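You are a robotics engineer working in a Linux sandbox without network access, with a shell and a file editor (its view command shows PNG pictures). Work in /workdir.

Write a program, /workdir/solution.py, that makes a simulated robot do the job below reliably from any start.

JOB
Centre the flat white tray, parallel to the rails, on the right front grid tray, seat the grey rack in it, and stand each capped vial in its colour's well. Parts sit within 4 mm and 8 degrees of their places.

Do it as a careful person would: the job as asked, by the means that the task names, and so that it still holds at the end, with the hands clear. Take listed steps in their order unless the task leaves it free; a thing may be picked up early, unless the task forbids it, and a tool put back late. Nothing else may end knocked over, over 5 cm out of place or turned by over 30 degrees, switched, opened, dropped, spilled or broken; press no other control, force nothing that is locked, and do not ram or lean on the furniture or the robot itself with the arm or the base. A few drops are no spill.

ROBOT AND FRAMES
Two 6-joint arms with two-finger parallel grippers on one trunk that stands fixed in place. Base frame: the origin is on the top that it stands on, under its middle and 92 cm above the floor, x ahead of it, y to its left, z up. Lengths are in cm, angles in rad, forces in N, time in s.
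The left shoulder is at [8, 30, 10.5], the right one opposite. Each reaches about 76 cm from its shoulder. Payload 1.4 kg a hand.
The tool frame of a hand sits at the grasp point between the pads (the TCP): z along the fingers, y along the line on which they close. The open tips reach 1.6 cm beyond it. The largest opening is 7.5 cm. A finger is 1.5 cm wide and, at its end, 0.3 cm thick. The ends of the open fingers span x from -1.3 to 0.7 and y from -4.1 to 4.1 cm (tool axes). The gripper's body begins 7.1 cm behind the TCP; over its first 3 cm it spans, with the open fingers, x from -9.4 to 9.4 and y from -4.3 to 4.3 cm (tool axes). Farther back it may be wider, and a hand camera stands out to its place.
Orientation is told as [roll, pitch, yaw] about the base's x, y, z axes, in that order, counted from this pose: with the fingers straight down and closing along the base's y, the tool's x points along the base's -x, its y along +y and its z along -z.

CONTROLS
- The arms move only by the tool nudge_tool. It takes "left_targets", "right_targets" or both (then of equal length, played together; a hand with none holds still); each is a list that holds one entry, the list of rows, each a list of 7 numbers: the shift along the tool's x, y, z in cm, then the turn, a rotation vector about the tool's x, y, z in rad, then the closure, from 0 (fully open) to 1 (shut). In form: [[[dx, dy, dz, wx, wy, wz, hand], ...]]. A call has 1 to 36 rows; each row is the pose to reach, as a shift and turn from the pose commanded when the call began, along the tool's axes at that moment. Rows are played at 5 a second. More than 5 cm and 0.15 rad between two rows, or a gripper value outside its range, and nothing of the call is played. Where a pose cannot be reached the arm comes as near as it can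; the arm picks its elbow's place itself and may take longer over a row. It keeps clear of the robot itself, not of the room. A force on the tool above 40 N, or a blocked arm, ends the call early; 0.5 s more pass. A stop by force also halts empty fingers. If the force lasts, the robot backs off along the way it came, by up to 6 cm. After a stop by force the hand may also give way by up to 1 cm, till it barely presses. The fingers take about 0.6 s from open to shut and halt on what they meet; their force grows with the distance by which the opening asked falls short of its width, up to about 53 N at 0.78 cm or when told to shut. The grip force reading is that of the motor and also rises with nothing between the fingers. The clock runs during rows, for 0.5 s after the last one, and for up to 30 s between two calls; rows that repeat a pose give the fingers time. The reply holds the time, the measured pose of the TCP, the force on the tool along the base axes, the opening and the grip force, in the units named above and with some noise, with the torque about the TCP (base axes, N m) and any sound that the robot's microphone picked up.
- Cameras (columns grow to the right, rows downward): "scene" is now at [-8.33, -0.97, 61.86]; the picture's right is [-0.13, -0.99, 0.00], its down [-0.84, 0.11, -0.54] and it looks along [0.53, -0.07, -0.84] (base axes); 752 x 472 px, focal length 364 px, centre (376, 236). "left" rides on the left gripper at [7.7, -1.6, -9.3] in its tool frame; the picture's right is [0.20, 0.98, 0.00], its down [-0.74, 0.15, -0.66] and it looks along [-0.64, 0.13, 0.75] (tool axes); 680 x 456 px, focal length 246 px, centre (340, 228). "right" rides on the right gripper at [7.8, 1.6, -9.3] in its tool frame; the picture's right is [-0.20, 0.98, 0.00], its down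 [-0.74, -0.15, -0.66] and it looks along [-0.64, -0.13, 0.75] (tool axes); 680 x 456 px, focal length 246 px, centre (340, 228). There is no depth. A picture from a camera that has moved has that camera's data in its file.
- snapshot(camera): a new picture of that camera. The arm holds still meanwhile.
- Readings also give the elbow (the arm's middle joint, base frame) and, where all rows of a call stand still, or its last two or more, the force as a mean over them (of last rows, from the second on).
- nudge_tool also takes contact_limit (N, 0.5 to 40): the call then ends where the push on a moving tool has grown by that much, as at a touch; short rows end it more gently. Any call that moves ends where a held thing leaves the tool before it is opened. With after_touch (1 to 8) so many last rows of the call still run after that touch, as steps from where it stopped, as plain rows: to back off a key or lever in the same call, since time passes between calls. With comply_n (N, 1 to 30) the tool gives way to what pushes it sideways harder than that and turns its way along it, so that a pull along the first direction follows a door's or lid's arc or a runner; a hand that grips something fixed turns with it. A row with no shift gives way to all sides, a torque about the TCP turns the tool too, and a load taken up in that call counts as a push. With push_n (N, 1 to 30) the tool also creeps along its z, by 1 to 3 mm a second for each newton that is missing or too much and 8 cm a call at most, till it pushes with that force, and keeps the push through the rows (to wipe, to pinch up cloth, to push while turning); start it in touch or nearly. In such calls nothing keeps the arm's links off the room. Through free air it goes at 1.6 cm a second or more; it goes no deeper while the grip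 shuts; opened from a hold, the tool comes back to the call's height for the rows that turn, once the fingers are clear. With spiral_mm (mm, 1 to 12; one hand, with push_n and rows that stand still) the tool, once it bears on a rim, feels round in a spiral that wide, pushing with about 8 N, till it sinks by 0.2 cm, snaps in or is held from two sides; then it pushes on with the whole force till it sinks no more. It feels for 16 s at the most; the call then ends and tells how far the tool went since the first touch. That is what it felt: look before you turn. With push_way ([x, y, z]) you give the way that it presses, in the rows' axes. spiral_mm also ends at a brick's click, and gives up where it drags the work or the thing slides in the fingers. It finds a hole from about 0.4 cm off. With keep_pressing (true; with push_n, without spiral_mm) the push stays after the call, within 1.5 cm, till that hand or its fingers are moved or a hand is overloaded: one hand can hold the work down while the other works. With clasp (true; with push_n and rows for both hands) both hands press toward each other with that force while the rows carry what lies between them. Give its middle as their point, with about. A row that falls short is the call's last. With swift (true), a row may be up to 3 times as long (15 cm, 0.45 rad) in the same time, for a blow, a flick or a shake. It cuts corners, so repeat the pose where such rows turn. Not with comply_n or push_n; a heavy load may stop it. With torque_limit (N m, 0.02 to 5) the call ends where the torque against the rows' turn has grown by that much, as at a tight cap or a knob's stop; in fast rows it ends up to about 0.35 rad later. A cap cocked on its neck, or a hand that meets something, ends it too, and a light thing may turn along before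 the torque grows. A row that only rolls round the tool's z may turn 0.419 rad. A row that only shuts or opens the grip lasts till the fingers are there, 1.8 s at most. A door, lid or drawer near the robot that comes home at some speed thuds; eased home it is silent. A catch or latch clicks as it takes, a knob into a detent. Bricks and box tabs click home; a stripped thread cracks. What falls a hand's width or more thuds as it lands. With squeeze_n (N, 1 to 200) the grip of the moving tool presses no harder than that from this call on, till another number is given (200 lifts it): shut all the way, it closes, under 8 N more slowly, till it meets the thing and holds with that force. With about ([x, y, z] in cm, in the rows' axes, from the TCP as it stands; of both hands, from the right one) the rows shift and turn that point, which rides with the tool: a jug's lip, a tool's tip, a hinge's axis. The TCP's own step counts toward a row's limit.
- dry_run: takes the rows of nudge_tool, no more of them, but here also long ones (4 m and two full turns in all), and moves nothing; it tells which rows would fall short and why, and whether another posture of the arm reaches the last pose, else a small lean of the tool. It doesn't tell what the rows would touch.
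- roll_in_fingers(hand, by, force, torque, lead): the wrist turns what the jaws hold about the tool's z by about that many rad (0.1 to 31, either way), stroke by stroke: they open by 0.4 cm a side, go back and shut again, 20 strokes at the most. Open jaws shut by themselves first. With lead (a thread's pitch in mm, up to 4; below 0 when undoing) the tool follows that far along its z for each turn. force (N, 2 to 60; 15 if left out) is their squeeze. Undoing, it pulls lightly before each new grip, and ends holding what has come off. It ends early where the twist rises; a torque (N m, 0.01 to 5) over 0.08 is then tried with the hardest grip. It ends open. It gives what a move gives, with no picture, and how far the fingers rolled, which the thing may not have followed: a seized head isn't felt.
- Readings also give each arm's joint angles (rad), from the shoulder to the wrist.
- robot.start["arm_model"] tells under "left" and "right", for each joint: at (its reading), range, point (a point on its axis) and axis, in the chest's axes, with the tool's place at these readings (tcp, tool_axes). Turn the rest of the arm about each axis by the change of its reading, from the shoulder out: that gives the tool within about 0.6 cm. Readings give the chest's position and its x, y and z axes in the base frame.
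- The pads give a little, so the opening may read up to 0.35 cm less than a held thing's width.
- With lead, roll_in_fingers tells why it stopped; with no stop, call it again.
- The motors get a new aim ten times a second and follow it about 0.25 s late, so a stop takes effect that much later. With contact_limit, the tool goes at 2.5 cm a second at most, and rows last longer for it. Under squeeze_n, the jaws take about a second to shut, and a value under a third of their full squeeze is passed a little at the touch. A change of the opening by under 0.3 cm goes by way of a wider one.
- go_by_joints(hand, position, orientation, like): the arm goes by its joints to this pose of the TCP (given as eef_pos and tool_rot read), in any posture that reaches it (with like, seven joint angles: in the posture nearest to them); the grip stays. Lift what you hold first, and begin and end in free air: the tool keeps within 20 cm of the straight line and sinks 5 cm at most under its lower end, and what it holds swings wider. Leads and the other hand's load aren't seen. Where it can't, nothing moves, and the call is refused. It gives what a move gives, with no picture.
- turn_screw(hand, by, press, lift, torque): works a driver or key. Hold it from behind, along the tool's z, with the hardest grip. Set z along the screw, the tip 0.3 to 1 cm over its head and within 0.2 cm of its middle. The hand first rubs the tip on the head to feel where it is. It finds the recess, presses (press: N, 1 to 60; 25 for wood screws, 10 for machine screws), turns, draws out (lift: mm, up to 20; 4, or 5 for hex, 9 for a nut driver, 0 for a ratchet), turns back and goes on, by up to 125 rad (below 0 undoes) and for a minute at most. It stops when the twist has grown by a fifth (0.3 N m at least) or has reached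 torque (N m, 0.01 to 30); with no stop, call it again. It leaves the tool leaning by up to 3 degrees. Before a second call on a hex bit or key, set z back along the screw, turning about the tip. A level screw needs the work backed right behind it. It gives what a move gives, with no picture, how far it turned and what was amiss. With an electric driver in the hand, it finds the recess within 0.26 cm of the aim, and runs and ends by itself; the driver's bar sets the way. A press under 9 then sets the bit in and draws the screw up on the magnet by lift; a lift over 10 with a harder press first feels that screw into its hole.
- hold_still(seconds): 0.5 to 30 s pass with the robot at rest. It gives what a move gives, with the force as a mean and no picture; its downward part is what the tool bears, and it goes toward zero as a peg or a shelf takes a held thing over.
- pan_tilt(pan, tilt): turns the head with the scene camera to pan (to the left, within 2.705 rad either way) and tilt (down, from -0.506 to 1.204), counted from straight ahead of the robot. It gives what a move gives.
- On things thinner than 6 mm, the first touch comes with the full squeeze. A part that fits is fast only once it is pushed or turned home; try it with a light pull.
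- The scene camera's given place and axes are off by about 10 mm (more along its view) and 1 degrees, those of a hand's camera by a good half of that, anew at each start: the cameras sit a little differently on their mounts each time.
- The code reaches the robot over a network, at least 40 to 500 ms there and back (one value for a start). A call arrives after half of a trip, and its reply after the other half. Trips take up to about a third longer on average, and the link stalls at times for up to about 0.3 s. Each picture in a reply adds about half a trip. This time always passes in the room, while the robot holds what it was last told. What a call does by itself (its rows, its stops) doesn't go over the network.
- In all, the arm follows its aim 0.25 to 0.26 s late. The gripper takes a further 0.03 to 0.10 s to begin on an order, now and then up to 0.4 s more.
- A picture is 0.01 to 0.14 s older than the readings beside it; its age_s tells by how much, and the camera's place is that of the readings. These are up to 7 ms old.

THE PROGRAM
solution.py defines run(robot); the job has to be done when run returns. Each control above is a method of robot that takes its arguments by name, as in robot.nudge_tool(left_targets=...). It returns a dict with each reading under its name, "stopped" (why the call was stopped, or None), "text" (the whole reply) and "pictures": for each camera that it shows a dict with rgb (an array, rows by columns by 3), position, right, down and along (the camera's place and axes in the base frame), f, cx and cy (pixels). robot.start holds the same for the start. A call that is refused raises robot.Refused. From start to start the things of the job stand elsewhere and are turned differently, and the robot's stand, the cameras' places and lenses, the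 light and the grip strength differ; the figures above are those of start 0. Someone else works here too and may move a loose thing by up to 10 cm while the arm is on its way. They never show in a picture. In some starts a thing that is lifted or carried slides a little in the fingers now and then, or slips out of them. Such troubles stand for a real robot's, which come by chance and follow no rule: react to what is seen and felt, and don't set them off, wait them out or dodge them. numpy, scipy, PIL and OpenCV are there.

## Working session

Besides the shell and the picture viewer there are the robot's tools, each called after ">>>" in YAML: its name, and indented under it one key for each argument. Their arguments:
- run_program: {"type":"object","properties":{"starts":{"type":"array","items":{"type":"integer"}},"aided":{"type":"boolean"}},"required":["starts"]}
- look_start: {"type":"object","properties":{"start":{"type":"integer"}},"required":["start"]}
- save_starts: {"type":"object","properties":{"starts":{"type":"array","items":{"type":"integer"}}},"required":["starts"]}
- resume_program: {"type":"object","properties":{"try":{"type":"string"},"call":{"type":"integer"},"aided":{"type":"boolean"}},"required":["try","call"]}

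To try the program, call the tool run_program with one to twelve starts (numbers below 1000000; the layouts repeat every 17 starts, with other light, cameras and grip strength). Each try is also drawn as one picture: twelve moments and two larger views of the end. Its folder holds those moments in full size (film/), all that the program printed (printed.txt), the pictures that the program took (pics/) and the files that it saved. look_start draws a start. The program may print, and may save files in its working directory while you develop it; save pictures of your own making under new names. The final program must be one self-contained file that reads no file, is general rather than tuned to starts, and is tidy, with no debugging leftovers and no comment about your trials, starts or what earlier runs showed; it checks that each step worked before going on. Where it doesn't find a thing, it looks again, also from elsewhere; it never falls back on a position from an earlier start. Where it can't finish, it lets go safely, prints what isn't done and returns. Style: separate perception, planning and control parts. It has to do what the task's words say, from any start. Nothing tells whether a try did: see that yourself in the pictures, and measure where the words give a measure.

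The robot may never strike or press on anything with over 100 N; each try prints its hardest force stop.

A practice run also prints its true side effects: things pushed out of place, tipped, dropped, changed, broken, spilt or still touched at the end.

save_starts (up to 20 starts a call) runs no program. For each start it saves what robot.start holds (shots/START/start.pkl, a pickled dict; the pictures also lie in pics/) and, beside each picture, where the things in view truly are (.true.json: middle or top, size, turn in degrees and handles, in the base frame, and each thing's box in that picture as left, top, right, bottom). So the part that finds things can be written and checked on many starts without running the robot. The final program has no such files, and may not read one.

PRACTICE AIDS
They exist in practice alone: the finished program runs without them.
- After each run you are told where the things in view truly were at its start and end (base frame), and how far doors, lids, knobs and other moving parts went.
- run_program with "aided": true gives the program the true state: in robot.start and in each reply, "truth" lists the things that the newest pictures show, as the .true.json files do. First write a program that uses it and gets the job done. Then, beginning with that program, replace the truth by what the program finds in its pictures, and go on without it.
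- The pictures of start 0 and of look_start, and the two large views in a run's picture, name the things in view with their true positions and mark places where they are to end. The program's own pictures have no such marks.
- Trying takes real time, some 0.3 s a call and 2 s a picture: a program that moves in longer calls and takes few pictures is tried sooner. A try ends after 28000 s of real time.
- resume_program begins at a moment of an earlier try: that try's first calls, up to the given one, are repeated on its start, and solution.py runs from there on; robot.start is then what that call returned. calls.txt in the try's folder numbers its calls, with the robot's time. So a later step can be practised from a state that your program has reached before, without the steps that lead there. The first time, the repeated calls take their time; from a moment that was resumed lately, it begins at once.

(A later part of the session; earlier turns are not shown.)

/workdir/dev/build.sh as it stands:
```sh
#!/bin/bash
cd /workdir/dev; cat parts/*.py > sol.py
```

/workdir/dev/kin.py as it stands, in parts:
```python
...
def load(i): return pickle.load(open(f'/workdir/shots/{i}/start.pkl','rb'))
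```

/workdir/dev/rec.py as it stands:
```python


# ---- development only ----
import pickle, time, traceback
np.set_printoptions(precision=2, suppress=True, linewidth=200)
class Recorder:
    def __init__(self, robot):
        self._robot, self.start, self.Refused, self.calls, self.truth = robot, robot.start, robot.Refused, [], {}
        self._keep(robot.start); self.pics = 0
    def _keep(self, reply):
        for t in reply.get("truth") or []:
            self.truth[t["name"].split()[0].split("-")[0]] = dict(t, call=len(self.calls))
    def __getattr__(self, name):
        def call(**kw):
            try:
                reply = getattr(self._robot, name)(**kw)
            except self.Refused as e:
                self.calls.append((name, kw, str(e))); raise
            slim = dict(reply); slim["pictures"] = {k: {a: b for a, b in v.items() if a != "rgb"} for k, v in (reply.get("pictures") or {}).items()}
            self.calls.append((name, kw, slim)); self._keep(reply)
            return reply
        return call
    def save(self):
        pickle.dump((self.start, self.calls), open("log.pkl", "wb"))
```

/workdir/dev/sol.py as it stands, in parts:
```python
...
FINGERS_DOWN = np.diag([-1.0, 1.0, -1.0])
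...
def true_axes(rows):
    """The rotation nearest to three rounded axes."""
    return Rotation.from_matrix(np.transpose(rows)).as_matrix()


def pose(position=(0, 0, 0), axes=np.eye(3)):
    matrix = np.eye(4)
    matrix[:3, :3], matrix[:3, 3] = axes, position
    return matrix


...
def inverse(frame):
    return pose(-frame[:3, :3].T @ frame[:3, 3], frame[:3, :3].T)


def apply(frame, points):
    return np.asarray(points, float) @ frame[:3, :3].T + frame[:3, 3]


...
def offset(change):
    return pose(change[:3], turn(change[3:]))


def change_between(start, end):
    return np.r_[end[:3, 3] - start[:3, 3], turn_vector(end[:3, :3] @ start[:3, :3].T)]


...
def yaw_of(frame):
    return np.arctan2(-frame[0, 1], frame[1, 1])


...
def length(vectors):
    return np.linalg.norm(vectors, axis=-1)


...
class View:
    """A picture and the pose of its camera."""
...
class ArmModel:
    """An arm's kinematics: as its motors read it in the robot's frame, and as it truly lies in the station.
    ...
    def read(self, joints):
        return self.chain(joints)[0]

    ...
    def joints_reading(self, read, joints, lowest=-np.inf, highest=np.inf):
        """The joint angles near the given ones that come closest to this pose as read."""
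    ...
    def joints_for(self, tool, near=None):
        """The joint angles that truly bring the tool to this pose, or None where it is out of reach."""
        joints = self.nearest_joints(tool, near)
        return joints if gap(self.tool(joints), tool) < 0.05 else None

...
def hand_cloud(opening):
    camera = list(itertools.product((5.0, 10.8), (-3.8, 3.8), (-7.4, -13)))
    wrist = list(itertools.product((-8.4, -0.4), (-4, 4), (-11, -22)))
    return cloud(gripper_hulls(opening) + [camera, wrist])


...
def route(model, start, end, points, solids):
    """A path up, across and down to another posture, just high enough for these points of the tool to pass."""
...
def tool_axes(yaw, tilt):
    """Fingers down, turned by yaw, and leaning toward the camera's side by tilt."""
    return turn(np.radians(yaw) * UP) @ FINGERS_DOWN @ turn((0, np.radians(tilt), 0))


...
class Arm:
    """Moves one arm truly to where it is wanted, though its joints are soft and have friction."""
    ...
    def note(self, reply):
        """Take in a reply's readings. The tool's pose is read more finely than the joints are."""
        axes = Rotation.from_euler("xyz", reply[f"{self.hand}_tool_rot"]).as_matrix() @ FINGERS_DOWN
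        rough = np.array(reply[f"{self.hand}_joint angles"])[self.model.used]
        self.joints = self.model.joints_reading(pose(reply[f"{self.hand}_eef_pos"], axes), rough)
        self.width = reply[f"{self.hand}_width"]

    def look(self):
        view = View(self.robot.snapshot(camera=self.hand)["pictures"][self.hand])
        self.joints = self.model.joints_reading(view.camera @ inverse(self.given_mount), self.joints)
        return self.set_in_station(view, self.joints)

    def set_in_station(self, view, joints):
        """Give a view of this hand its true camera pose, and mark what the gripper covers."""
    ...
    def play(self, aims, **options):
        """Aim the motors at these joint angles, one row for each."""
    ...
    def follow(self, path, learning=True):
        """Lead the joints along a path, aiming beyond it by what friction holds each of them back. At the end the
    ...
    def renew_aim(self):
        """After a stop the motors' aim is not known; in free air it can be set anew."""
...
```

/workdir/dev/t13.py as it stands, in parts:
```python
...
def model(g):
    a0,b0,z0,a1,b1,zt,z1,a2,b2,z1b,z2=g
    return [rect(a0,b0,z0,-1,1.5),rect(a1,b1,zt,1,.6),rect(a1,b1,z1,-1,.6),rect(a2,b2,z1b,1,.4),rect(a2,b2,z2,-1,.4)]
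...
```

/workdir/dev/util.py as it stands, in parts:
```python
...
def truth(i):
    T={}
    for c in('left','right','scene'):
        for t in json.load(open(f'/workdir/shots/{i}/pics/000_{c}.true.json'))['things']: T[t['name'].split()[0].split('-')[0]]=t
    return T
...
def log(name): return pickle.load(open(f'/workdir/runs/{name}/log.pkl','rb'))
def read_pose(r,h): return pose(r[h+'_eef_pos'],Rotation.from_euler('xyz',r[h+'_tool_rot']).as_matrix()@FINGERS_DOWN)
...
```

>>> run_program:
  starts: [2]
  aided: true

```text
start 2: the program ran to its end; ended at 281 s after 237 calls; force stops 0; side effects: none; picture: runs/006_start2/film.png
truly, at the start (base frame, cm): flat white tray middle [46.3, -37.0, 0.9], turned -90.0 degrees; grey sample rack middle [21.0, -21.2, 1.2], turned -73.0 degrees; green-capped vial middle [9.7, 9.7, 2.6], turned -121.0 degrees; red-capped vial middle [25.6, 6.6, 2.6], turned 57.0 degrees; purple-capped vial middle [19.0, 12.8, 2.6], turned -117.0 degrees; yellow-capped vial middle [13.7, 0.9, 2.6], turned -125.0 degrees; blue-capped vial middle [26.1, -2.0, 2.6], turned -105.0 degrees; orange-capped vial middle [19.7, -0.6, 2.6], turned -61.0 degrees; lane stop peg middle [37.0, 40.5, 0.8], slid to 0.0 (shut 0.0, open 2.5); left grid tray middle [46.6, 14.6, 1.4], turned -90.0 degrees; central grid tray middle [46.6, -7.6, 1.4], turned -90.0 degrees; glass vial middle [64.3, 33.1, 1.9], turned -151.0 degrees; glass vial middle [64.3, 36.3, 1.9], turned 172.0 degrees; glass vial middle [64.3, 39.6, 1.9], turned 135.0 degrees; glass vial middle [67.9, 33.1, 1.9], turned 71.0 degrees; glass vial middle [67.9, 36.3, 1.9], turned 34.0 degrees
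truly, at the end (base frame, cm): flat white tray middle [46.3, -37.0, 0.9], turned -90.0 degrees; grey sample rack middle [21.0, -21.2, 1.2], turned -73.0 degrees; green-capped vial middle [9.7, 9.7, 2.6], turned -121.0 degrees; red-capped vial middle [25.6, 6.6, 2.6], turned 57.0 degrees; purple-capped vial middle [19.0, 12.8, 2.6], turned -117.0 degrees; yellow-capped vial middle [13.7, 0.9, 2.6], turned -125.0 degrees; blue-capped vial middle [26.1, -2.0, 2.6], turned -105.0 degrees; orange-capped vial middle [19.7, -0.6, 2.6], turned -61.0 degrees; outfeed switch middle [17.8, -66.0, 7.1], turned to 0.0 degrees (shut 0.0, open 60.0); infeed switch middle [17.8, -57.5, 7.1], turned to 0.0 degrees (shut 0.0, open 60.0); turntable switch middle [17.8, -74.4, 7.1], turned to 0.0 degrees (shut 0.0, open 60.0); fill button middle [25.2, -66.0, 6.8], slid to -0.0 (shut 0.0, open 0.4); glass vial middle [6.0, -67.0, 2.4], turned -102.0 degrees; main switch middle [25.2, -57.5, 7.1], turned to 60.0 degrees (shut 0.0, open 60.0); rubber stopper middle [5.2, -56.7, 0.9], turned -90.0 degrees; rubber stopper middle [3.0, -58.3, 0.9], turned -90.0 degrees
truly, parts that move: lane stop peg slides from 0 (shut) to 25 (open) mm: 0 at the start, 0 to 0 on the way, 0 at the end; main switch turns from 0 (shut) to 60 (open) degrees: 60 at the start, 60 to 60 on the way, 60 at the end; infeed switch turns from 0 (shut) to 60 (open) degrees: 0 at the start, 0 to 0 on the way, 0 at the end; fill button slides from 0 (shut) to 4 (open) mm: -0 at the start, -0 to -0 on the way, -0 at the end; outfeed switch turns from 0 (shut) to 60 (open) degrees: 0 at the start, 0 to 0 on the way, 0 at the end; turntable switch turns from 0 (shut) to 60 (open) degrees: 0 at the start, 0 to 0 on the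 way, 0 at the end
,  17.23])), ('blue vial', array([-20.53,   5.58])), ('purple vial', array([-27.69,  20.36]))]
left [-2.1 -3.5  4.6 -4.5  1.9  8.7] [ 2.4 -3.3  3.6  1.2  0.3  0.3]
left [-1.3 -5.  -0.4 -1.1  6.7 -1.3] [ 2.1 -2.6  0.9  3.   1.1  1.7]
left [ 1.   0.2 -2.8  5.5 -4.4  3.6] [ 1.9  0.4 -3.3  3.8  0.7  1.2]
left [ 2.2 -1.  -1.2 -5.5 -0.8 -6.2] [ 1.4 -2.7  0.5  2.4  0.2  0.7]
left [-1.1 10.6  1.5  7.4 -0.6 -2.5] [ 1.7  1.  -3.   3.  -0.3  1.5]
left [ 1.5 -4.6  2.1  0.2 -1.9 -0.6] [ 0.8 -0.   1.2  0.  -0.4  0.2]
left [ -0.2  -2.2 -14.6  10.2  -0.4   4.1] [-0.1 -0.1 -1.3  1.4 -1.8 -1.3]
left [-0.7  6.2 -1.8 -5.6 -0.5  1.3] [ 0.2 -1.2 -0.6  1.4  0.2 -1.2]
left [-1.8 -1.2 10.9 -6.4  2.6 -6.5] [-1.5 -6.1  9.2 -3.5  0.5 -2. ]
[0.59 2.68 0.67 1.11 1.11 1.66 0.88 1.21 1.08]
[0.7  2.59 0.75 1.17 1.1  1.73 0.86 1.26 1.08]
[-1.26  0.36  0.13] [ 0.04 -0.66  0.8   0.11  0.32  0.29 -0.41  1.29 -2.05] [ 0.03  0.02 -0.12]
fine 7 [ 0.07 -0.05  0.1  -0.   -0.01 -0.  ]
station [-0.09  0.17  0.03 -0.   -0.    0.  ]
fine 1 [-0.02  0.    0.02 -0.   -0.   -0.  ]
touch 0.2 [ 0.   -0.06  0.18] [0.8, -0.6, 0.4]
touch 0 [ 0.03 -0.08  0.13] [-0.5, 0.0, 2.0]
touch -0.2 [ 0.02 -0.03  0.1 ] [0.2, 0.3, 3.8]
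touch -0.4 [ 0.02 -0.08  0.09] [0.1, 0.6, 4.4]
touch -0.8 [ 0.04 -0.03  0.08] [-1.2, -0.4, 6.7]
right [ -1.8   3.5   1.1   1.4 -14.9 -12.2] [-1.3  2.3 -0.9 -0.9 -0.7 -1.8]
right [  0.1 -11.2   3.   12.1  -1.2   1.1] [  1.5   6.9 -11.5   6.6   0.7  -0. ]
right [  3.5 -11.4 -16.5 -18.    0.3   5.2] [-0.2 -1.1  1.7  0.2  1.7 -0.5]
right [ -2.6  18.6  -2.6  -4.6  -0.4 -11.5] [-1.9 -0.9  2.3 -1.1  0.7 -2.1]
right [-2.  -9.9  3.4  9.8  2.7  1. ] [-1.1 -2.6  2.9 -0.9  0.1 -1.6]
right [ 1.1 -0.3 -1.6  0.2  0.4 -4.4] [-0.  -3.3  5.9 -2.4  0.6  0.5]
right [ 2.3 -5.4 10.5 -7.3  2.7  7.5] [-3.6 -2.1  3.4 -0.8 -0.3 -4. ]
right [-2.   8.6  1.4  6.2 -1.9 -8.6] [-3.8  0.6 -0.  -0.7  0.5 -4.8]
right [ -1.7   8.8 -42.   13.4  -0.8  -0.2] [-4.3 -7.9 15.8 -7.4 -2.5 -5.1]
[2.43 0.96 3.83 1.77 1.41 2.61 1.22 2.42]
[2.63 0.79 3.27 0.65 1.9  1.58 2.68 1.04 2.41]
[-3.12  0.68 -1.59] [-0.54 -1.   -1.22  0.93 -0.18 -2.49 -3.86 -1.92  4.11] [-0.09 -0.01 -0.01]
fine 7 [ 0.06  0.05  0.09  0.   -0.    0.  ]
station [ 0.08  0.03 -0.05  0.    0.    0.  ]
fine 2 [-0.02 -0.02 -0.01  0.    0.    0.  ]
touch 0.2 [0.01 0.08 0.32] [-0.3, 0.6, 0.3]
touch 0 [0.02 0.05 0.11] [-1.3, -1.7, -0.6]
touch -0.2 [-0.02  0.08  0.08] [-2.1, -1.6, 1.4]
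touch -0.4 [0.03 0.03 0.08] [-1.2, -2.1, 1.8]
touch -0.8 [-0.09  0.09  0.07] [1.7, 2.5, 6.0]
```

```bash
cd /workdir/dev; cat > t19.py <<'E'
from util import *
np.set_printoptions(precision=1)
st,calls=log(sys.argv[1]); h=sys.argv[2]; lo,hi=int(sys.argv[3]),int(sys.argv[4])
m=ArmModel(st['arm_model'][h],st['chest position']); given=inverse(read_pose(st,h))@View(st['pictures'][h]).camera; q=m.home
for i,(n,kw,r) in enumerate(calls):
    s=''
    if isinstance(r,str): continue
    if n=='go_by_joints' and kw['hand']==h: aim=pose(kw['position'],Rotation.from_euler('xyz',kw['orientation']).as_matrix()@FINGERS_DOWN)
    q0=q
    if h+'_eef_pos' in r: q=m.joints_reading(read_pose(r,h),np.delete(r[h+'_joint angles'],2))
    elif h in r['pictures']: p=r['pictures'][h]; q=m.joints_reading(pose(p['position'],true_axes([p['right'],p['down'],p['along']]))@inverse(given),q)
    if n=='nudge_tool' and h+'_targets' in kw:
        rows=kw[h+'_targets'][0]; A=[m.joints_reading(aim@offset(np.array(x[:6])),q) for x in rows[-2:]]; aim=aim@offset(np.array(rows[-1][:6]))
        s='rows %d taut %s rest %s'%(len(rows),(A[0]-q)*1e3,(A[-1]-q)*1e3)
    if lo<=i<hi: print(i,n[:5],r.get('time'),'moved',np.clip((q-q0)*1e3,-99,99),s)
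E
python t19.py 006_start2 left 0 45; python - <<'E'
import pickle,collections,re
P=pickle.load(open('/workdir/runs/006_start2/probes.pkl','rb'))
print(P[0][2])
for k,v in collections.Counter(re.sub(r'[-\d.]+','#',p[2]['text']) for p in P).items(): print(v,k)
E
```

```text
0 go_by 0.9 moved [ 0.7  1.  -1.4  0.9 -0.8  0.3] 
1 nudge 7.3 moved [-99.  -99.   64.   33.1  14.2 -20.8] rows 28 taut [ -7.2 -22.8  14.6   9.6   8.7  -7.2] rest [-1.2 -3.8  1.6 -5.4 -2.3  5.8]
2 go_by 8.3 moved [ 0.3  0.1 -0.1  0.   0.   0.3] 
3 nudge 14.7 moved [0. 0. 0. 0. 0. 0.] 
4 pan_t 16.0 moved [0. 0. 0. 0. 0. 0.] 
5 snaps None moved [0. 0. 0. 0. 0. 0.] 
6 nudge 25.7 moved [ 99.   99.  -36.2 -99.  -99.  -99. ] rows 30 taut [-51.4   1.   -5.8  11.9   0.5  18.3] rest [  3.7  20.3 -24.6  20.6 -17.6 -31. ]
7 nudge 30.2 moved [ 99.  99. -99.  99. -99. -99.] rows 19 taut [  8.1  22.5 -17.6  14.1 -12.9 -15.9] rest [ 1.5  1.6 -3.8  1.8 -3.  -5.8]
8 snaps None moved [ 2.4 -3.3  3.6  1.2  0.3  0.3] 
9 nudge 35.8 moved [-99.  -99.   99.  -99.    6.9  22.8] rows 22 taut [ -5.9 -17.8  15.1 -13.9  -8.8  14.3] rest [ 1.8  4.8 -1.1  0.6 -8.8 -0.2]
10 snaps None moved [ 2.1 -2.6  0.9  3.   1.1  1.7] 
11 nudge 42.5 moved [ 99.  99. -99. -99.  99.  99.] rows 27 taut [  7.1  22.3 -14.8   8.5  13.2  10.7] rest [ 0.1  2.2  1.5 -5.4  2.3 -4.4]
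12 snaps None moved [ 1.9  0.4 -3.3  3.8  0.7  1.2] 
13 nudge 48.3 moved [-99.  -99.   99.  -81.8 -87.5 -99. ] rows 23 taut [ -8.  -16.8  16.2  14.  -12.1  -9.7] rest [-1.6  3.2  1.3  2.8  1.   3.6]
14 snaps None moved [ 1.4 -2.7  0.5  2.4  0.2  0.7] 
15 nudge 53.4 moved [ 99.   77.4 -41.9 -75.4  99.   99. ] rows 20 taut [  8.2  11.7 -16.3 -21.2  13.7  13.2] rest [ 0.6 -7.8 -0.8 -7.3  1.1  3. ]
16 snaps None moved [ 1.7  1.  -3.   3.  -0.3  1.5] 
17 nudge 58.4 moved [-99.   99.  -99.   99.  -51.7 -93.9] rows 19 taut [ -9.5  16.3 -18.4  13.8 -10.2  -9. ] rest [-1.5  2.  -2.1 -3.8  2.8  2.4]
18 snaps None moved [ 0.8 -0.   1.2  0.  -0.4  0.2] 
19 nudge 64.2 moved [ 99.   99.  -99.  -68.4  99.   99. ] rows 23 taut [ 8.4 18.5 -3.8  3.6 14.1  9.1] rest [ -0.5   1.9  13.5 -13.9   2.2  -2. ]
20 snaps None moved [-0.1 -0.1 -1.3  1.4 -1.8 -1.3] 
21 nudge 70.4 moved [ 99.  -99.   99.  -91.3  88.1  99. ] rows 25 taut [  9.1 -23.1  18.    9.2  14.7   7.8] rest [ 0.1 -5.4  8.  -3.2  2.5 -1.3]
22 snaps None moved [ 0.2 -1.2 -0.6  1.4  0.2 -1.2] 
23 nudge 76.7 moved [-99.  99. -99.  99. -99.  99.] rows 26 taut [ -7.7  19.8 -14.6 -14.9 -12.8  14.3] rest [ 1.6 -1.  -3.7  0.4 -0.3  5.9]
24 snaps None moved [-1.5 -6.1  9.2 -3.5  0.5 -2. ] 
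25 nudge 83.1 moved [ 1.7  5.2 -9.3  2.5 -0.   2.4] rows 3 taut [ 1.4 -0.1 -3.6  1.3 -0.8  5.5] rest [ 1.4 -0.1 -3.6  1.3 -0.8  5.5]
26 nudge 90.0 moved [-38.6 -99.   99.  -99.  -15.5 -99. ] rows 30 taut [ -1.4 -12.2   1.5 -11.   -2.6  36.9] rest [ -8.3 -21.6  16.9 -18.1 -15.7 -41.8]
27 nudge 93.2 moved [-21.3 -16.8  77.6 -53.8 -47.6 -99. ] rows 12 taut [ -9.6  21.3  10.9 -13.8 -10.6  -9.1] rest [-1.2 -0.1 -5.5 -1.7  3.1  2.5]
28 nudge 95.3 moved [ -0.7  26.6  83.4 -99.    5.7  -0.5] rows 7 taut [-10.5  18.8  13.5 -17.6  11.2   3.3] rest [-1.1 -3.4  0.7 -6.1 -1.4  3.3]
29 nudge 96.8 moved [-1.4 -3.3  2.9 -6.4 -1.2  2.4] rows 4 taut [-10.  -22.3  13.1 -15.  -12.9  12.6] rest [-0.2 -1.4 -0.9 -1.6 -2.   0.9]
30 nudge 98.4 moved [ 0.4  1.3 -0.8  1.3 -0.5 -2.8] rows 4 taut [  9.2  18.3  -0.3  10.5 -14.7  -8.1] rest [-0.3 -2.3 -0.3 -1.6 -2.7  2.8]
31 nudge 99.9 moved [-2.5 -1.6  1.2 -1.4 -4.1 -0.3] rows 4 taut [  2.2 -21.2  -1.5  13.2 -12.4  14. ] rest [ 2.2 -0.9 -1.5  0.4  0.5  3.7]
32 nudge 101.5 moved [ 2.6  0.4 -0.1 -0.4  3.1  2.6] rows 4 taut [  9.2  19.  -15.3  16.3  10.3  12.8] rest [-0.4 -0.8 -1.4  2.2 -1.4  1.8]
33 nudge 103.0 moved [-1.4  0.  -0.4  1.9 -1.7 -1.6] rows 4 taut [  1.   19.6 -15.5  17.5 -11.5  -7.7] rest [ 1.  -0.4 -1.3  1.8 -0.1  2.7]
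34 nudge 104.5 moved [ 0.8  5.4 -1.8  5.7  1.1 -0.2] rows 4 taut [ 9.7 15.   0.4 12.9 10.1  3.1] rest [ 0.1 -5.4  0.4 -3.3 -0.8  3.1]
35 snaps None moved [ 2.3 -2.3  1.7  0.8 -0.1  2.3] 
36 nudge 106.9 moved [ -6.4   0.3  20.8 -28.   -1.3  -1.7] rows 6 taut [ -9.8 -24.4  16.4 -17.2 -12.1 -10.4] rest [ 0.  -6.3  2.1 -3.2 -1.3 -0.2]
37 nudge 108.8 moved [  1.    0.    8.2 -10.4  -2.   -0.8] rows 6 taut [ -0.8 -25.5  17.  -16.7 -10.7 -12.4] rest [-0.8 -5.8  1.1 -1.6  0.4 -0.7]
38 nudge 110.8 moved [ 1.   0.7  1.2 -3.3  1.7  1.2] rows 6 taut [-11.5  15.4  21.3 -21.    9.8 -13.6] rest [-1.8 -4.3  5.3 -6.  -1.3 -1.9]
39 nudge 112.7 moved [-2.4 -1.4  3.  -2.5 -2.1 -0.3] rows 6 taut [ -9.1  19.1  23.7 -26.2   0.8 -13.2] rest [  0.6  -0.6   7.7 -11.1   0.8  -1.6]
40 nudge 114.9 moved [ 2.9  1.  -0.8  0.3  2.7 -1.1] rows 7 taut [  7.4  20.3  29.9 -34.2   9.2 -12.1] rest [ -2.3   0.7  13.9 -19.1  -1.9  -0.5]
41 nudge 117.2 moved [-2.7 -0.6  1.2 -1.6 -2.   0.4] rows 8 taut [ -9.3  25.7  39.2 -47.9 -11.  -12.5] rest [  0.4   6.   23.3 -32.9   0.1  -0.8]
42 nudge 120.2 moved [ -3.  -33.9 -99.   99.    0.2  -1.5] rows 11 taut [ -7.4 -27.3 -18.5  15.2  -1.2  -9.6] rest [ 2.3 -7.7 -2.6  0.1 -1.2  2. ]
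43 nudge 122.0 moved [ 1.2  0.5 -0.6  0.1  0.   0.2] rows 3 taut [ 1.2 -8.1 -2.   0.  -1.3  1.9] rest [ 1.2 -8.1 -2.   0.  -1.3  1.9]
44 nudge 128.8 moved [-99.  -30.1 -99.   99.   99.   99. ] rows 30 taut [37.6 15.9 -9.6  8.7 10.8  3.8] rest [ -4.1  16.2 -19.9  19.2  14.   20.8]
{'stopped': None, 'text': "right hand would fall short: row 3 (row 3: the arm would meet the robot's body; short by 4.3 cm and 0.297 rad; no clear posture reaches the last pose from here; it does with the tool turned by [-0.052, 0.524, 0.0] rad about the base axes)", 'right hand would fall short': "row 3 (row 3: the arm would meet the robot's body; short by 4.3 cm and 0.297 rad; no clear posture reaches the last pose from here; it does with the tool turned by [-0.052, 0.524, 0.0] rad about the base axes)", 'truth': [{'name': 'flat white tray', 'centre': [46.3, -37.0, 0.9], 'size': [32.2, 9.4, 1.8], 'yaw': -90.0, 'tilt': 0, 'foot_top_z': [0.0, 1.8]}, {'name': 'grey sample rack', 'centre': [21.0, -21.2, 1.2], 'size': [27.4, 4.7, 2.4], 'yaw': -73.0, 'tilt': 0, 'foot_top_z': [0.0, 2.4]}, {'name': 'green-capped vial', 'centre': [9.7, 9.7, 2.6], 'size': [2.5, 2.5, 5.2], 'yaw': -121.0, 'tilt': 0, 'foot_top_z': [0.0, 5.3]}, {'name': 'red-capped vial', 'centre': [25.6, 6.6, 2.6], 'size': [2.5, 2.5, 5.2], 'yaw': 57.0, 'tilt': 0, 'foot_top_z': [0.0, 5.3]}, {'name': 'purple-capped vial', 'centre': [19.0, 12.8, 2.6], 'size': [2.5, 2.5, 5.2], 'yaw': -117.0, 'tilt': 0, 'foot_top_z': [0.0, 5.3]}, {'name': 'yellow-capped vial', 'centre': [13.7, 0.9, 2.6], 'size': [2.5, 2.5, 5.2], 'yaw': -125.0, 'tilt': 0, 'foot_top_z': [0.0, 5.3]}, {'name': 'blue-capped vial', 'centre': [26.1, -2.0, 2.6], 'size': [2.5, 2.5, 5.2], 'yaw': -105.0, 'tilt': 0, 'foot_top_z': [0.0, 5.3]}, {'name': 'orange-capped vial', 'centre': [19.7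, -0.6, 2.6], 'size': [2.5, 2.5, 5.2], 'yaw': -61.0, 'tilt': 0, 'foot_top_z': [0.0, 5.3]}, {'name': 'central grid tray', 'centre': [46.7, -7.6, 1.4], 'size': [22.0, 23.2, 2.8], 'yaw': -90.0, 'tilt': 0, 'foot_top_z': [0.0, 2.8]}, {'name': 'lane stop peg', 'centre': [37.0, 40.5, 0.8], 'handles': [[37.0, 40.5, 1.6]], 'moves': 'slides', 'axis': [0.0, 0.0, -1.0], 'now': 0.0, 'shut_open': [0.0, 2.5]}, {'name': 'left grid tray', 'centre': [46.7, 14.6, 1.4], 'size': [22.0, 23.2, 2.8], 'yaw': -90.0, 'tilt': 0, 'foot_top_z': [0.0, 2.8]}, {'name': 'main switch', 'centre': [25.2, -57.5, 7.1], 'handles': [[25.2, -57.5, 7.8]], 'moves': 'turns', 'axis': [0.0, 0.0, -1.0], 'pivot': [25.2, -57.5, 6.0], 'now': 60.0, 'shut_open': [0.0, 60.0]}, {'name': 'infeed switch', 'centre': [17.8, -57.5, 7.1], 'handles': [[17.8, -57.5, 7.8]], 'moves': 'turns', 'axis': [0.0, 0.0, -1.0], 'pivot': [17.8, -57.5, 6.0], 'now': 0.0, 'shut_open': [0.0, 60.0]}], 'pictures': {}}
42 right hand would fall short: row # (row #: the arm would meet the robot's body; short by # cm and # rad; no clear posture reaches the last pose from here; it does with the tool turned by [#, #, #] rad about the base axes)
69 every row is in reach
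25 right hand would fall short: row # (row #: the arm would meet the robot's body; short by # cm and # rad; no clear posture reaches the last pose from here)
6 right hand would fall short: row # (row #: the arm would meet the robot's body; short by # cm and # rad; another posture of the arm reaches the last pose)
1 right hand would fall short: row #, # (row #: the arm would meet the robot's body; short by # cm and # rad; no clear posture reaches the last pose from here; it does with the tool turned by [#, #, #] rad about the base axes)
6 right hand would fall short: row #, # (row #: the arm would meet the robot's body; short by # cm and # rad; no clear posture reaches the last pose from here)
1 right hand would fall short: row # (row #: joint # at its end (# is at the shoulder); short by # cm and # rad; another posture of the arm reaches the last pose)
```

```bash
cd /workdir/dev; cat > t20.py <<'E'
from util import *
st,calls=log(sys.argv[1])
for h in('left','right'):
  m=ArmModel(st['arm_model'][h],st['chest position']); given=inverse(read_pose(st,h))@View(st['pictures'][h]).camera; last=st
  for i,(n,kw,r) in enumerate(calls):
    if h+'_eef_pos' in r: last=r
    elif h in r['pictures']:
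        p=r['pictures'][h]; C=pose(p['position'],true_axes([p['right'],p['down'],p['along']])); E=read_pose(last,h); F=m.read(np.delete(last[h+'_joint angles'],2))
        k=np.array([10,10,10,1e3,1e3,1e3])
        print(i,'cam-eef',(change_between(E@given,C)*k).round(1),'eef-fk',(change_between(F,E)*k).round(1),round(np.degrees(yaw_of(E))))
print(p)
E
python t20.py 006_start2
```

```text
8 cam-eef [-1.1 -0.6  0.4  0.8  1.4 -2.2] eef-fk [-0.3  0.5 -0.2  1.8  1.4  1.8] -99
10 cam-eef [-0.8 -0.7  0.5  0.2  2.2 -0.5] eef-fk [-0.4 -0.   0.  -0.5  0.1  0.1] -59
12 cam-eef [-0.6 -0.5  0.7  0.8  0.7 -0.6] eef-fk [ 0.  -0.1 -0.3  0.4  0.6  0.7] -59
14 cam-eef [-0.8 -0.2  0.4 -0.1  0.4 -0.6] eef-fk [-0.  -0.1 -0.   0.1  1.2  0.8] -40
16 cam-eef [-0.3 -0.4  0.6  0.1  1.3 -0.4] eef-fk [-0.1  0.1 -0.2  1.   0.8 -0.6] -39
18 cam-eef [-0.2 -0.1 -0.1  0.   1.2 -0.6] eef-fk [-0.  -0.2  0.1  0.8 -0.8  0.9] -19
20 cam-eef [-0.2  0.2  0.5 -0.5  1.3 -1.6] eef-fk [-0.1 -0.2 -0.4  0.6  0.1  1.2] 1
22 cam-eef [-0.2  0.3  0.4  0.3 -0.2 -1.2] eef-fk [-0.  -0.3 -0.  -0.1 -0.2 -0.6] 21
24 cam-eef [-0.9  1.1  0.1  0.2 -0.7 -0.5] eef-fk [ 0.2 -0.2  0.4 -0.6 -0.3  0.6] 80
35 cam-eef [-0.8 -0.6  0.3 -0.2  0.7 -0.1] eef-fk [-0.2 -0.4  0.3  0.4  0.3 -1. ] -58
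48 cam-eef [ 0.5  0.2 -0.5 -0.9  1.1  0.4] eef-fk [-0.3 -0.2  0.2 -1.2  0.2  0.7] -19
50 cam-eef [ 0.2  0.8 -0.  -1.6  1.4  1.4] eef-fk [-0.1  0.2 -0.5 -0.3  0.2  0.1] -19
52 cam-eef [-0.1 -0.4 -0.3 -1.8 -0.6 -0.5] eef-fk [-0.   0.1  0.3  0.4  0.2  1.6] 21
54 cam-eef [-0.  -0.6 -0.4 -1.3 -0.5 -0.3] eef-fk [-0.4 -0.   0.1  1.4  0.2 -0.3] 41
56 cam-eef [-0.3 -0.7  0.1  0.3 -0.5  0.5] eef-fk [ 0.4  0.1  0.3  1.5 -2.5  1.2] 41
58 cam-eef [-0.4 -0.6 -0.3 -0.3 -0.2 -0.8] eef-fk [-0.  -0.2  0.2 -0.3 -1.3  0.8] 41
60 cam-eef [ 0.1 -1.5 -0.1 -0.2 -1.1  0.1] eef-fk [-0.2 -0.1 -0.2 -0.1  0.1  0.8] 80
62 cam-eef [ 0.3 -1.5 -0.2 -0.7 -2.1  0.5] eef-fk [-0.1  0.1 -0.1  0.   0.9  0.6] 81
64 cam-eef [ 0.3 -1.9 -0.6  2.2 -0.6  0.7] eef-fk [ 0.  -0.2 -0.4 -0.3 -0.4 -0.7] 101
74 cam-eef [-0.1 -1.6  0.   0.3 -2.1  1.5] eef-fk [-0.3  0.2 -0.3  0.3  1.  -0.1] 65
{'position': array([ 33.45, -11.46,  14.46]), 'right': array([-0.8 ,  0.6 ,  0.04]), 'down': array([0.46, 0.56, 0.7 ]), 'along': array([ 0.39,  0.58, -0.72]), 'f': 246.0, 'cx': 340.0, 'cy': 228.0, 'age_s': 0.032}
```

```bash
cd /workdir/dev; cat > t21.py <<'E'
from util import *
import re
P=pickle.load(open('/workdir/runs/006_start2/probes.pkl','rb'))
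for k,c in((0,(0,0,0)),(1,(6,-30,0))):
    out=[]
    for T,q,r in P[k::2]:
        pts=apply(T,hand_cloud(5.25)); d=length(pts[:,:2]-c[:2])
        if k:
            sh=np.array([6+2*np.cos(q[0]),-30+2*np.sin(q[0])]); d=np.hypot(length(pts[:,:2]-sh),np.maximum(pts[:,2]-14,0))
        s=re.findall(r'short by ([\d.]+)',r['text']); out.append((d.min(),float(s[0]) if s else 0,hand_cloud(5.25)[d.argmin()],T[2,3],q))
    out.sort(key=lambda x:x[0])
    print(' '.join('%.1f:%s'%(o[0],o[1] or '-') for o in out))
    first=min(o[0] for o in out if not o[1]); last=max(o[0] for o in out if o[1])
    for o in out:
        if first-.3<=o[0]<=last+.3 and (o[1] or o[0]<first+2): print('%.1f'%o[0],o[1],o[2].round(0),o[3],o[4].round(1))
E
python t21.py
```

```text
0.1:4.3 0.2:6.6 0.2:10.5 0.3:5.0 0.3:- 0.3:- 0.5:4.5 0.5:- 0.5:9.2 0.5:2.7 0.5:- 0.6:4.9 0.6:1.0 0.7:1.8 0.9:2.3 1.0:- 1.0:- 1.0:- 1.1:3.7 1.2:- 1.2:0.9 1.3:7.8 1.3:8.4 1.3:- 1.6:4.6 1.6:- 1.6:3.8 1.8:- 1.9:- 1.9:- 2.0:4.9 2.1:- 2.3:0.5 2.4:- 2.4:- 2.6:0.5 3.0:1.6 3.1:- 3.1:- 3.2:- 3.2:1.2 3.3:- 3.5:4.1 3.6:- 3.7:4.4 3.7:- 3.8:- 3.9:- 3.9:- 4.0:- 4.2:- 4.4:- 4.4:- 4.4:- 4.6:- 4.8:- 5.3:- 5.3:- 5.5:- 5.5:- 5.6:- 5.8:- 6.2:- 6.3:- 6.3:- 6.5:- 7.0:- 7.1:- 7.2:7.4 7.5:- 7.6:- 7.7:- 8.0:- 8.7:- 9.4:-
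0.1 4.3 [-9.  3. -7.] 4.0 [ 1.6  0.3  1.8  1.   1.6 -1.6]
0.2 6.6 [ 6. -4. -9.] 2.6 [1.6 0.3 1.9 1.1 2.1 1.8]
0.2 10.5 [ -4.  -4. -18.] 2.6 [1.7 0.3 1.8 1.  2.1 1.6]
0.3 5.0 [  5.  -4. -13.] 13.0 [1.6 0.3 1.5 1.2 2.1 1.2]
0.3 0 [ -4.   4. -22.] 4.0 [1.6 0.1 2.1 0.5 1.8 0.5]
0.3 0 [10.  4. -7.] 8.0 [ 1.7  0.7  1.   1.4  1.6 -0.1]
0.5 4.5 [  5.   2. -12.] 4.0 [1.6 0.1 2.1 1.1 2.1 1.9]
0.5 0 [ 10.   2. -13.] 8.0 [1.6 0.4 1.4 0.9 1.7 0.3]
0.5 9.2 [  5.  -4. -11.] 4.0 [1.6 0.4 1.7 0.9 1.9 1. ]
0.5 2.7 [-5.  6. -7.] 8.0 [ 1.6  0.3  1.7  1.2  1.6 -0.8]
0.5 0 [-9. -6. -7.] 13.0 [ 1.5 -0.1  1.9  1.4  1.4 -1.6]
0.6 4.9 [  5.   2. -12.] 2.6 [1.5 0.1 2.1 1.  1.9 1.7]
0.6 1.0 [ 5.  2. -7.] 8.0 [1.7 0.  2.  0.9 2.1 1.2]
0.7 1.8 [ 8.  1. -7.] 8.0 [1.6 0.6 1.3 1.3 1.6 0.5]
0.9 2.3 [-9.  3. -7.] 4.0 [ 1.5 -0.1  2.3  0.7  1.4 -0.6]
1.0 0 [10. -2. -7.] 13.0 [1.5 0.5 1.2 1.5 1.6 0.8]
1.0 0 [  1.   6. -11.] 13.0 [ 1.6  0.2  1.6  1.   1.5 -0.2]
1.0 0 [10.  2. -7.] 13.0 [ 1.4 -0.   1.8  1.4  1.7  1.6]
1.1 3.7 [ -7.   6. -11.] 2.6 [ 1.5  0.1  2.1  0.7  1.3 -0.7]
1.2 0 [  7.   4. -10.] 13.0 [1.5 0.3 1.4 1.2 1.6 0.4]
1.2 0.9 [-9.  6. -7.] 4.0 [ 1.4 -0.2  2.4  0.5  1.3 -0.5]
1.3 7.8 [  7.  -4. -11.] 4.0 [1.6 0.5 1.5 1.  1.7 0.9]
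1.3 8.4 [ -0.  -4. -22.] 8.0 [1.6 0.4 1.6 1.1 1.9 1.2]
1.3 0 [ -0.  -4. -22.] 8.0 [1.5 0.3 1.7 1.3 2.1 1.8]
1.6 4.6 [-9.  4. -7.] 2.6 [ 1.6 -0.   2.3  0.9  1.6 -0. ]
1.6 0 [ 8. -4. -7.] 13.0 [1.5 0.3 1.4 1.3 1.9 1.4]
1.6 3.8 [ -7.   6. -10.] 2.6 [ 1.7 -0.2  2.4  0.7  1.8  0.8]
1.8 0 [11. -4. -7.] 2.6 [1.3 0.3 1.8 1.  1.6 1.5]
1.9 0 [11.  4. -7.] 2.6 [1.3 0.4 1.8 1.  1.6 0.8]
1.9 0 [ 11.   4. -12.] 4.0 [ 1.3 -0.1  2.2  1.   1.7  1.4]
2.0 4.9 [-3. -6. -7.] 4.0 [1.8 0.6 1.5 1.3 2.1 2. ]
2.1 0 [ -2.   4. -22.] 8.0 [ 1.6  0.2  1.9  0.6  1.5 -0.1]
2.3 0.5 [  6.   4. -12.] 2.6 [1.4 0.1 2.1 0.7 1.8 0.7]
2.6 0.5 [ -9.   6. -10.] 4.0 [ 1.4  0.1  2.1  0.7  1.3 -0.7]
3.0 1.6 [ 1.  6. -7.] 4.0 [ 1.5  0.4  1.7  1.1  1.6 -0.2]
3.2 1.2 [-5.  6. -7.] 2.6 [ 1.5  0.2  2.   0.8  1.5 -0.6]
3.5 4.1 [-3. -6. -7.] 8.0 [ 1.8 -0.2  2.2  1.2  1.6 -1.6]
3.7 4.4 [-5. -6. -7.] 2.6 [ 1.9 -0.1  2.4  0.9  1.6 -1.1]
7.2 7.4 [-9.  6. -7.] 2.6 [ 1.5 -0.7  2.7  0.6  1.5 -0. ]
0.1:4.5 0.1:3.4 0.3:8.6 0.3:4.7 0.4:5.6 0.4:5.3 0.4:4.3 0.4:4.6 0.4:3.0 0.5:1.4 0.5:4.9 0.5:1.6 0.5:6.2 0.5:6.2 0.5:3.2 0.6:1.4 0.7:2.1 0.7:2.8 0.8:5.1 0.8:3.7 0.8:3.3 0.9:3.6 1.1:6.5 1.1:5.0 1.2:2.6 1.4:- 1.4:9.0 1.4:2.8 1.5:1.9 1.5:1.5 1.5:4.3 1.5:- 1.6:3.4 1.6:0.7 1.7:6.7 1.7:- 1.7:- 1.8:- 1.8:2.6 1.9:3.6 1.9:- 2.1:2.9 2.3:1.0 2.5:0.5 2.8:3.9 2.9:0.4 3.0:1.7 3.1:6.0 3.2:3.6 3.2:- 3.3:2.7 3.4:3.0 3.9:3.1 4.0:2.3 4.1:0.9 4.1:0.6 4.2:2.2 4.2:- 4.4:1.6 4.5:0.4 4.5:4.0 4.5:- 4.9:- 5.0:8.2 5.0:0.8 5.5:- 5.6:- 6.0:- 6.0:- 6.0:- 6.2:- 6.2:- 6.7:4.7 7.7:- 8.9:-
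1.1 5.0 [-1.  6. -8.] 4.0 [ 0.4 -0.8  2.6  1.3  1.2 -1.5]
1.2 2.6 [ 6. -2. -9.] 8.0 [ 0.2 -0.9  2.5  1.   1.8  0.3]
1.4 0 [ 10.  -4. -12.] 2.6 [-0.1 -0.4  2.5  0.9  1.6  0.4]
1.4 9.0 [ 7.  1. -7.] 2.6 [-0.9 -0.5  2.6  1.   1.6 -0.2]
1.4 2.8 [ 1.  6. -8.] 8.0 [-1.1 -0.8  2.5  1.3  1.3 -1. ]
1.5 1.9 [ 6.  4. -7.] 8.0 [ 0.8 -0.5  2.4  1.3  1.6 -0.3]
1.5 1.5 [ 1. -6. -8.] 8.0 [ 1.2 -0.8  2.5  1.3  1.9  1.1]
1.5 4.3 [ 5.  1. -7.] 8.0 [ 0.4 -0.6  2.4  1.3  1.6 -0. ]
1.5 0 [ 5. -2. -7.] 8.0 [ 1.  -0.6  2.4  1.3  1.6  0.2]
1.6 3.4 [ 5.  2. -7.] 2.6 [-0.9 -0.9  2.7  1.1  1.5 -0.3]
1.6 0.7 [ 5. -4. -7.] 8.0 [ 1.1 -0.7  2.5  1.3  1.7  0.6]
1.7 6.7 [  1.   6. -11.] 2.6 [ 0.8 -0.8  2.7  1.1  1.5 -0.7]
1.7 0 [ 8. -4. -7.] 8.0 [ 0.7 -0.5  2.4  1.2  1.6  0.4]
1.7 0 [  5.  -4. -13.] 4.0 [-0.8 -0.9  2.7  0.9  1.9  0.7]
1.8 0 [ 8. -1. -7.] 8.0 [ 0.2 -0.4  2.3  1.2  1.6  0.1]
1.8 2.6 [ 5. -4. -7.] 4.0 [-1.  -0.7  2.6  1.1  1.7  0.7]
1.9 3.6 [ 1.  6. -7.] 4.0 [ 0.4 -0.6  2.6  1.2  1.6 -0.9]
1.9 0 [ 5. -4. -9.] 8.0 [-0.2 -0.8  2.5  1.2  1.8  0.7]
2.1 2.9 [  1.   6. -11.] 4.0 [ 0.6 -0.8  2.6  1.1  1.3 -1.1]
2.3 1.0 [ 8.  4. -7.] 8.0 [ 0.9 -0.7  2.4  1.1  1.4 -0.6]
2.5 0.5 [ 5.  4. -7.] 8.0 [ 1.  -0.8  2.5  1.2  1.1 -1.1]
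2.8 3.9 [-3.  6. -8.] 2.6 [ 0.4 -0.7  2.6  1.2  1.4 -1.6]
2.9 0.4 [ 6. -4. -9.] 4.0 [-0.7 -0.8  2.7  1.   2.   0.9]
3.0 1.7 [-5.  6. -7.] 8.0 [ 1.2 -0.7  2.4  1.4  1.4 -1.9]
3.1 6.0 [  5.   4. -13.] 2.6 [-1.  -0.8  2.7  0.8  1.2 -0.8]
3.2 3.6 [-3.  6. -7.] 2.6 [ 0.3 -0.6  2.7  1.1  1.6 -1.4]
3.2 0 [ 6.  4. -7.] 13.0 [-0.7 -0.9  2.3  1.4  1.1 -1. ]
3.3 2.7 [ -1.  -6. -10.] 2.6 [ 1.1 -0.6  2.7  1.1  2.1  1.6]
3.4 3.0 [ 1.  6. -7.] 4.0 [ 0.5 -0.6  2.6  1.2  1.6 -1.1]
3.9 3.1 [-1. -6. -7.] 2.6 [ 0.9 -0.6  2.6  1.1  1.7  1.4]
4.0 2.3 [ -1.  -6. -10.] 4.0 [ 0.8 -0.6  2.6  1.2  1.7  1.3]
4.1 0.9 [-1.  6. -7.] 8.0 [ 0.1 -0.6  2.4  1.3  1.4 -1.5]
4.1 0.6 [  1.  -6. -11.] 4.0 [ 0.  -0.6  2.6  1.1  1.9  1.1]
4.2 2.2 [ 1.  6. -7.] 2.6 [ 1.  -0.5  2.6  1.1  1.6 -1.1]
4.4 1.6 [ 1.  3. -3.] 13.0 [-0.6 -0.9  2.3  1.4  1.6 -0. ]
4.5 0.4 [-7.  6. -7.] 8.0 [-0.2 -0.6  2.4  1.3  1.6 -1.9]
4.5 4.0 [ -3.   6. -11.] 2.6 [-0.8 -0.6  2.6  1.1  1.4 -1.5]
5.0 8.2 [-5. -6. -7.] 2.6 [-1.  -0.5  2.6  1.2  1.9  2. ]
5.0 0.8 [ 1. -6. -8.] 4.0 [ 0.4 -0.6  2.6  1.1  1.9  1.3]
6.7 4.7 [ 1. -6. -8.] 8.0 [-0.8 -0.5  2.4  1.3  2.1  1.6]
```

```bash
cd /workdir/dev; python - <<'E'
p='/workdir/dev/parts/k_arm.py'; s=open(p).read()
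s=s.replace('''        view = View(self.robot.snapshot(camera=self.hand)["pictures"][self.hand])
        self.joints = self.model.joints_reading(view.camera @ inverse(self.given_mount), self.joints)
        return self.set_in_station(view, self.joints)
''','''        return self.set_in_station(View(self.robot.snapshot(camera=self.hand)["pictures"][self.hand]), self.joints)
''');open(p,'w').write(s)
E
cat > exp2.py <<'E'
def run(robot):
    robot = Recorder(robot)
    try: experiment(robot)
    except Exception: traceback.print_exc()
    robot.save()
def experiment(robot):
    a = Arm(robot, "right"); a.renew_aim(); rng = np.random.default_rng(1); out = []
    g = robot.truth["central"]["centre"]
    T = pose((g[0] - 3, g[1] - 6, 10), tool_axes(60, -15))
    a.follow(route(a.model, a.joints, a.model.joints_for(T), hand_cloud(7.5), []))
    for i in range(4):
        a.note(robot.hold_still(seconds=0.5)); out.append(("hold", a.aim, a.joints))
    q0 = a.joints
    # slow ramps of the aim in small steps, one call each
    for s in list(np.arange(0.5, 2.3, 0.12)) + list(np.arange(0.6, -1.9, -0.12)):
        a.play([q0 + s * a.FRICTION * (1, -1, 1, 1, 1, 1)]); out.append(("ramp", a.aim, a.joints))
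    # repeated approach from one side
    way = np.array([1, 1, 1, -1, 1, 1])
    for back in (0.008,):
        for i in range(12):
            a.play([q0 - way * (a.FRICTION + back)] * 2 + [q0 + way * (a.FRICTION - back * s) for s in (0.7, 0.35, 0.1, 0, 0)] + [q0])
            out.append(("again", a.aim, a.joints))
            if i % 2: a.look()
    # decaying dither
    for i in range(8):
        q = q0 + rng.normal(0, 0.004, 6)
        a.play([q + way * a.FRICTION * s * (-1) ** k for k, s in enumerate(np.linspace(2.2, 0.6, 14))] + [q]); out.append(("dither", a.aim, a.joints))
        if i % 2: a.look()
    pickle.dump(out, open("out.pkl", "wb"))
E
bash build.sh; cat sol.py rec.py exp2.py > ../solution.py
```

```text
(no output)
```

>>> run_program:
  starts: [5]
  aided: true

```text
start 5: the program ran to its end; ended at 96 s after 72 calls; force stops 0; side effects: none; picture: runs/007_start5/film.png
truly, at the start (base frame, cm): flat white tray middle [46.3, -42.0, 0.9], turned -90.0 degrees; grey sample rack middle [15.5, -21.1, 1.2], turned -90.0 degrees; green-capped vial middle [13.6, 12.9, 2.6], turned -116.0 degrees; red-capped vial middle [13.2, 1.9, 2.6], turned -21.0 degrees; purple-capped vial middle [21.0, 10.5, 2.6], turned -96.0 degrees; yellow-capped vial middle [20.7, 2.3, 2.6], turned 1.0 degrees; blue-capped vial middle [21.8, -4.7, 2.6], turned -77.0 degrees; orange-capped vial middle [25.6, -13.8, 2.6], turned -89.0 degrees; lane stop peg middle [37.0, 35.5, 0.8], slid to 0.0 (shut 0.0, open 2.5); central grid tray middle [46.6, -12.6, 1.4], turned -90.0 degrees; left grid tray middle [46.6, 9.6, 1.4], turned -90.0 degrees; glass vial middle [64.3, 28.1, 1.9], turned -151.0 degrees; glass vial middle [64.3, 31.3, 1.9], turned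 172.0 degrees; glass vial middle [64.3, 34.6, 1.9], turned 135.0 degrees; glass vial middle [67.9, 28.1, 1.9], turned 71.0 degrees; glass vial middle [67.9, 31.3, 1.9], turned 34.0 degrees
truly, at the end (base frame, cm): flat white tray middle [46.3, -42.0, 0.9], turned -90.0 degrees; grey sample rack middle [15.5, -21.1, 1.2], turned -90.0 degrees; green-capped vial middle [13.6, 12.9, 2.6], turned -116.0 degrees; red-capped vial middle [13.2, 1.9, 2.6], turned -21.0 degrees; purple-capped vial middle [21.0, 10.5, 2.6], turned -96.0 degrees; yellow-capped vial middle [20.7, 2.3, 2.6], turned 1.0 degrees; blue-capped vial middle [21.8, -4.7, 2.6], turned -77.0 degrees; orange-capped vial middle [25.6, -13.8, 2.6], turned -89.0 degrees; central grid tray middle [46.6, -12.6, 1.4], turned -90.0 degrees; lane stop peg middle [37.0, 35.5, 0.8], slid to 0.0 (shut 0.0, open 2.5); left grid tray middle [46.6, 9.6, 1.4], turned -90.0 degrees; glass vial middle [64.3, 28.1, 1.9], turned -151.0 degrees; glass vial middle [64.3, 31.3, 1.9], turned 172.0 degrees; glass vial middle [64.3, 34.6, 1.9], turned 135.0 degrees; side grid tray middle [71.6, -17.9, -0.3], turned -90.0 degrees; glass vial middle [67.9, 28.1, 1.9], turned 71.0 degrees
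truly, parts that move: lane stop peg slides from 0 (shut) to 25 (open) mm: 0 at the start, 0 to 0 on the way, 0 at the end
```

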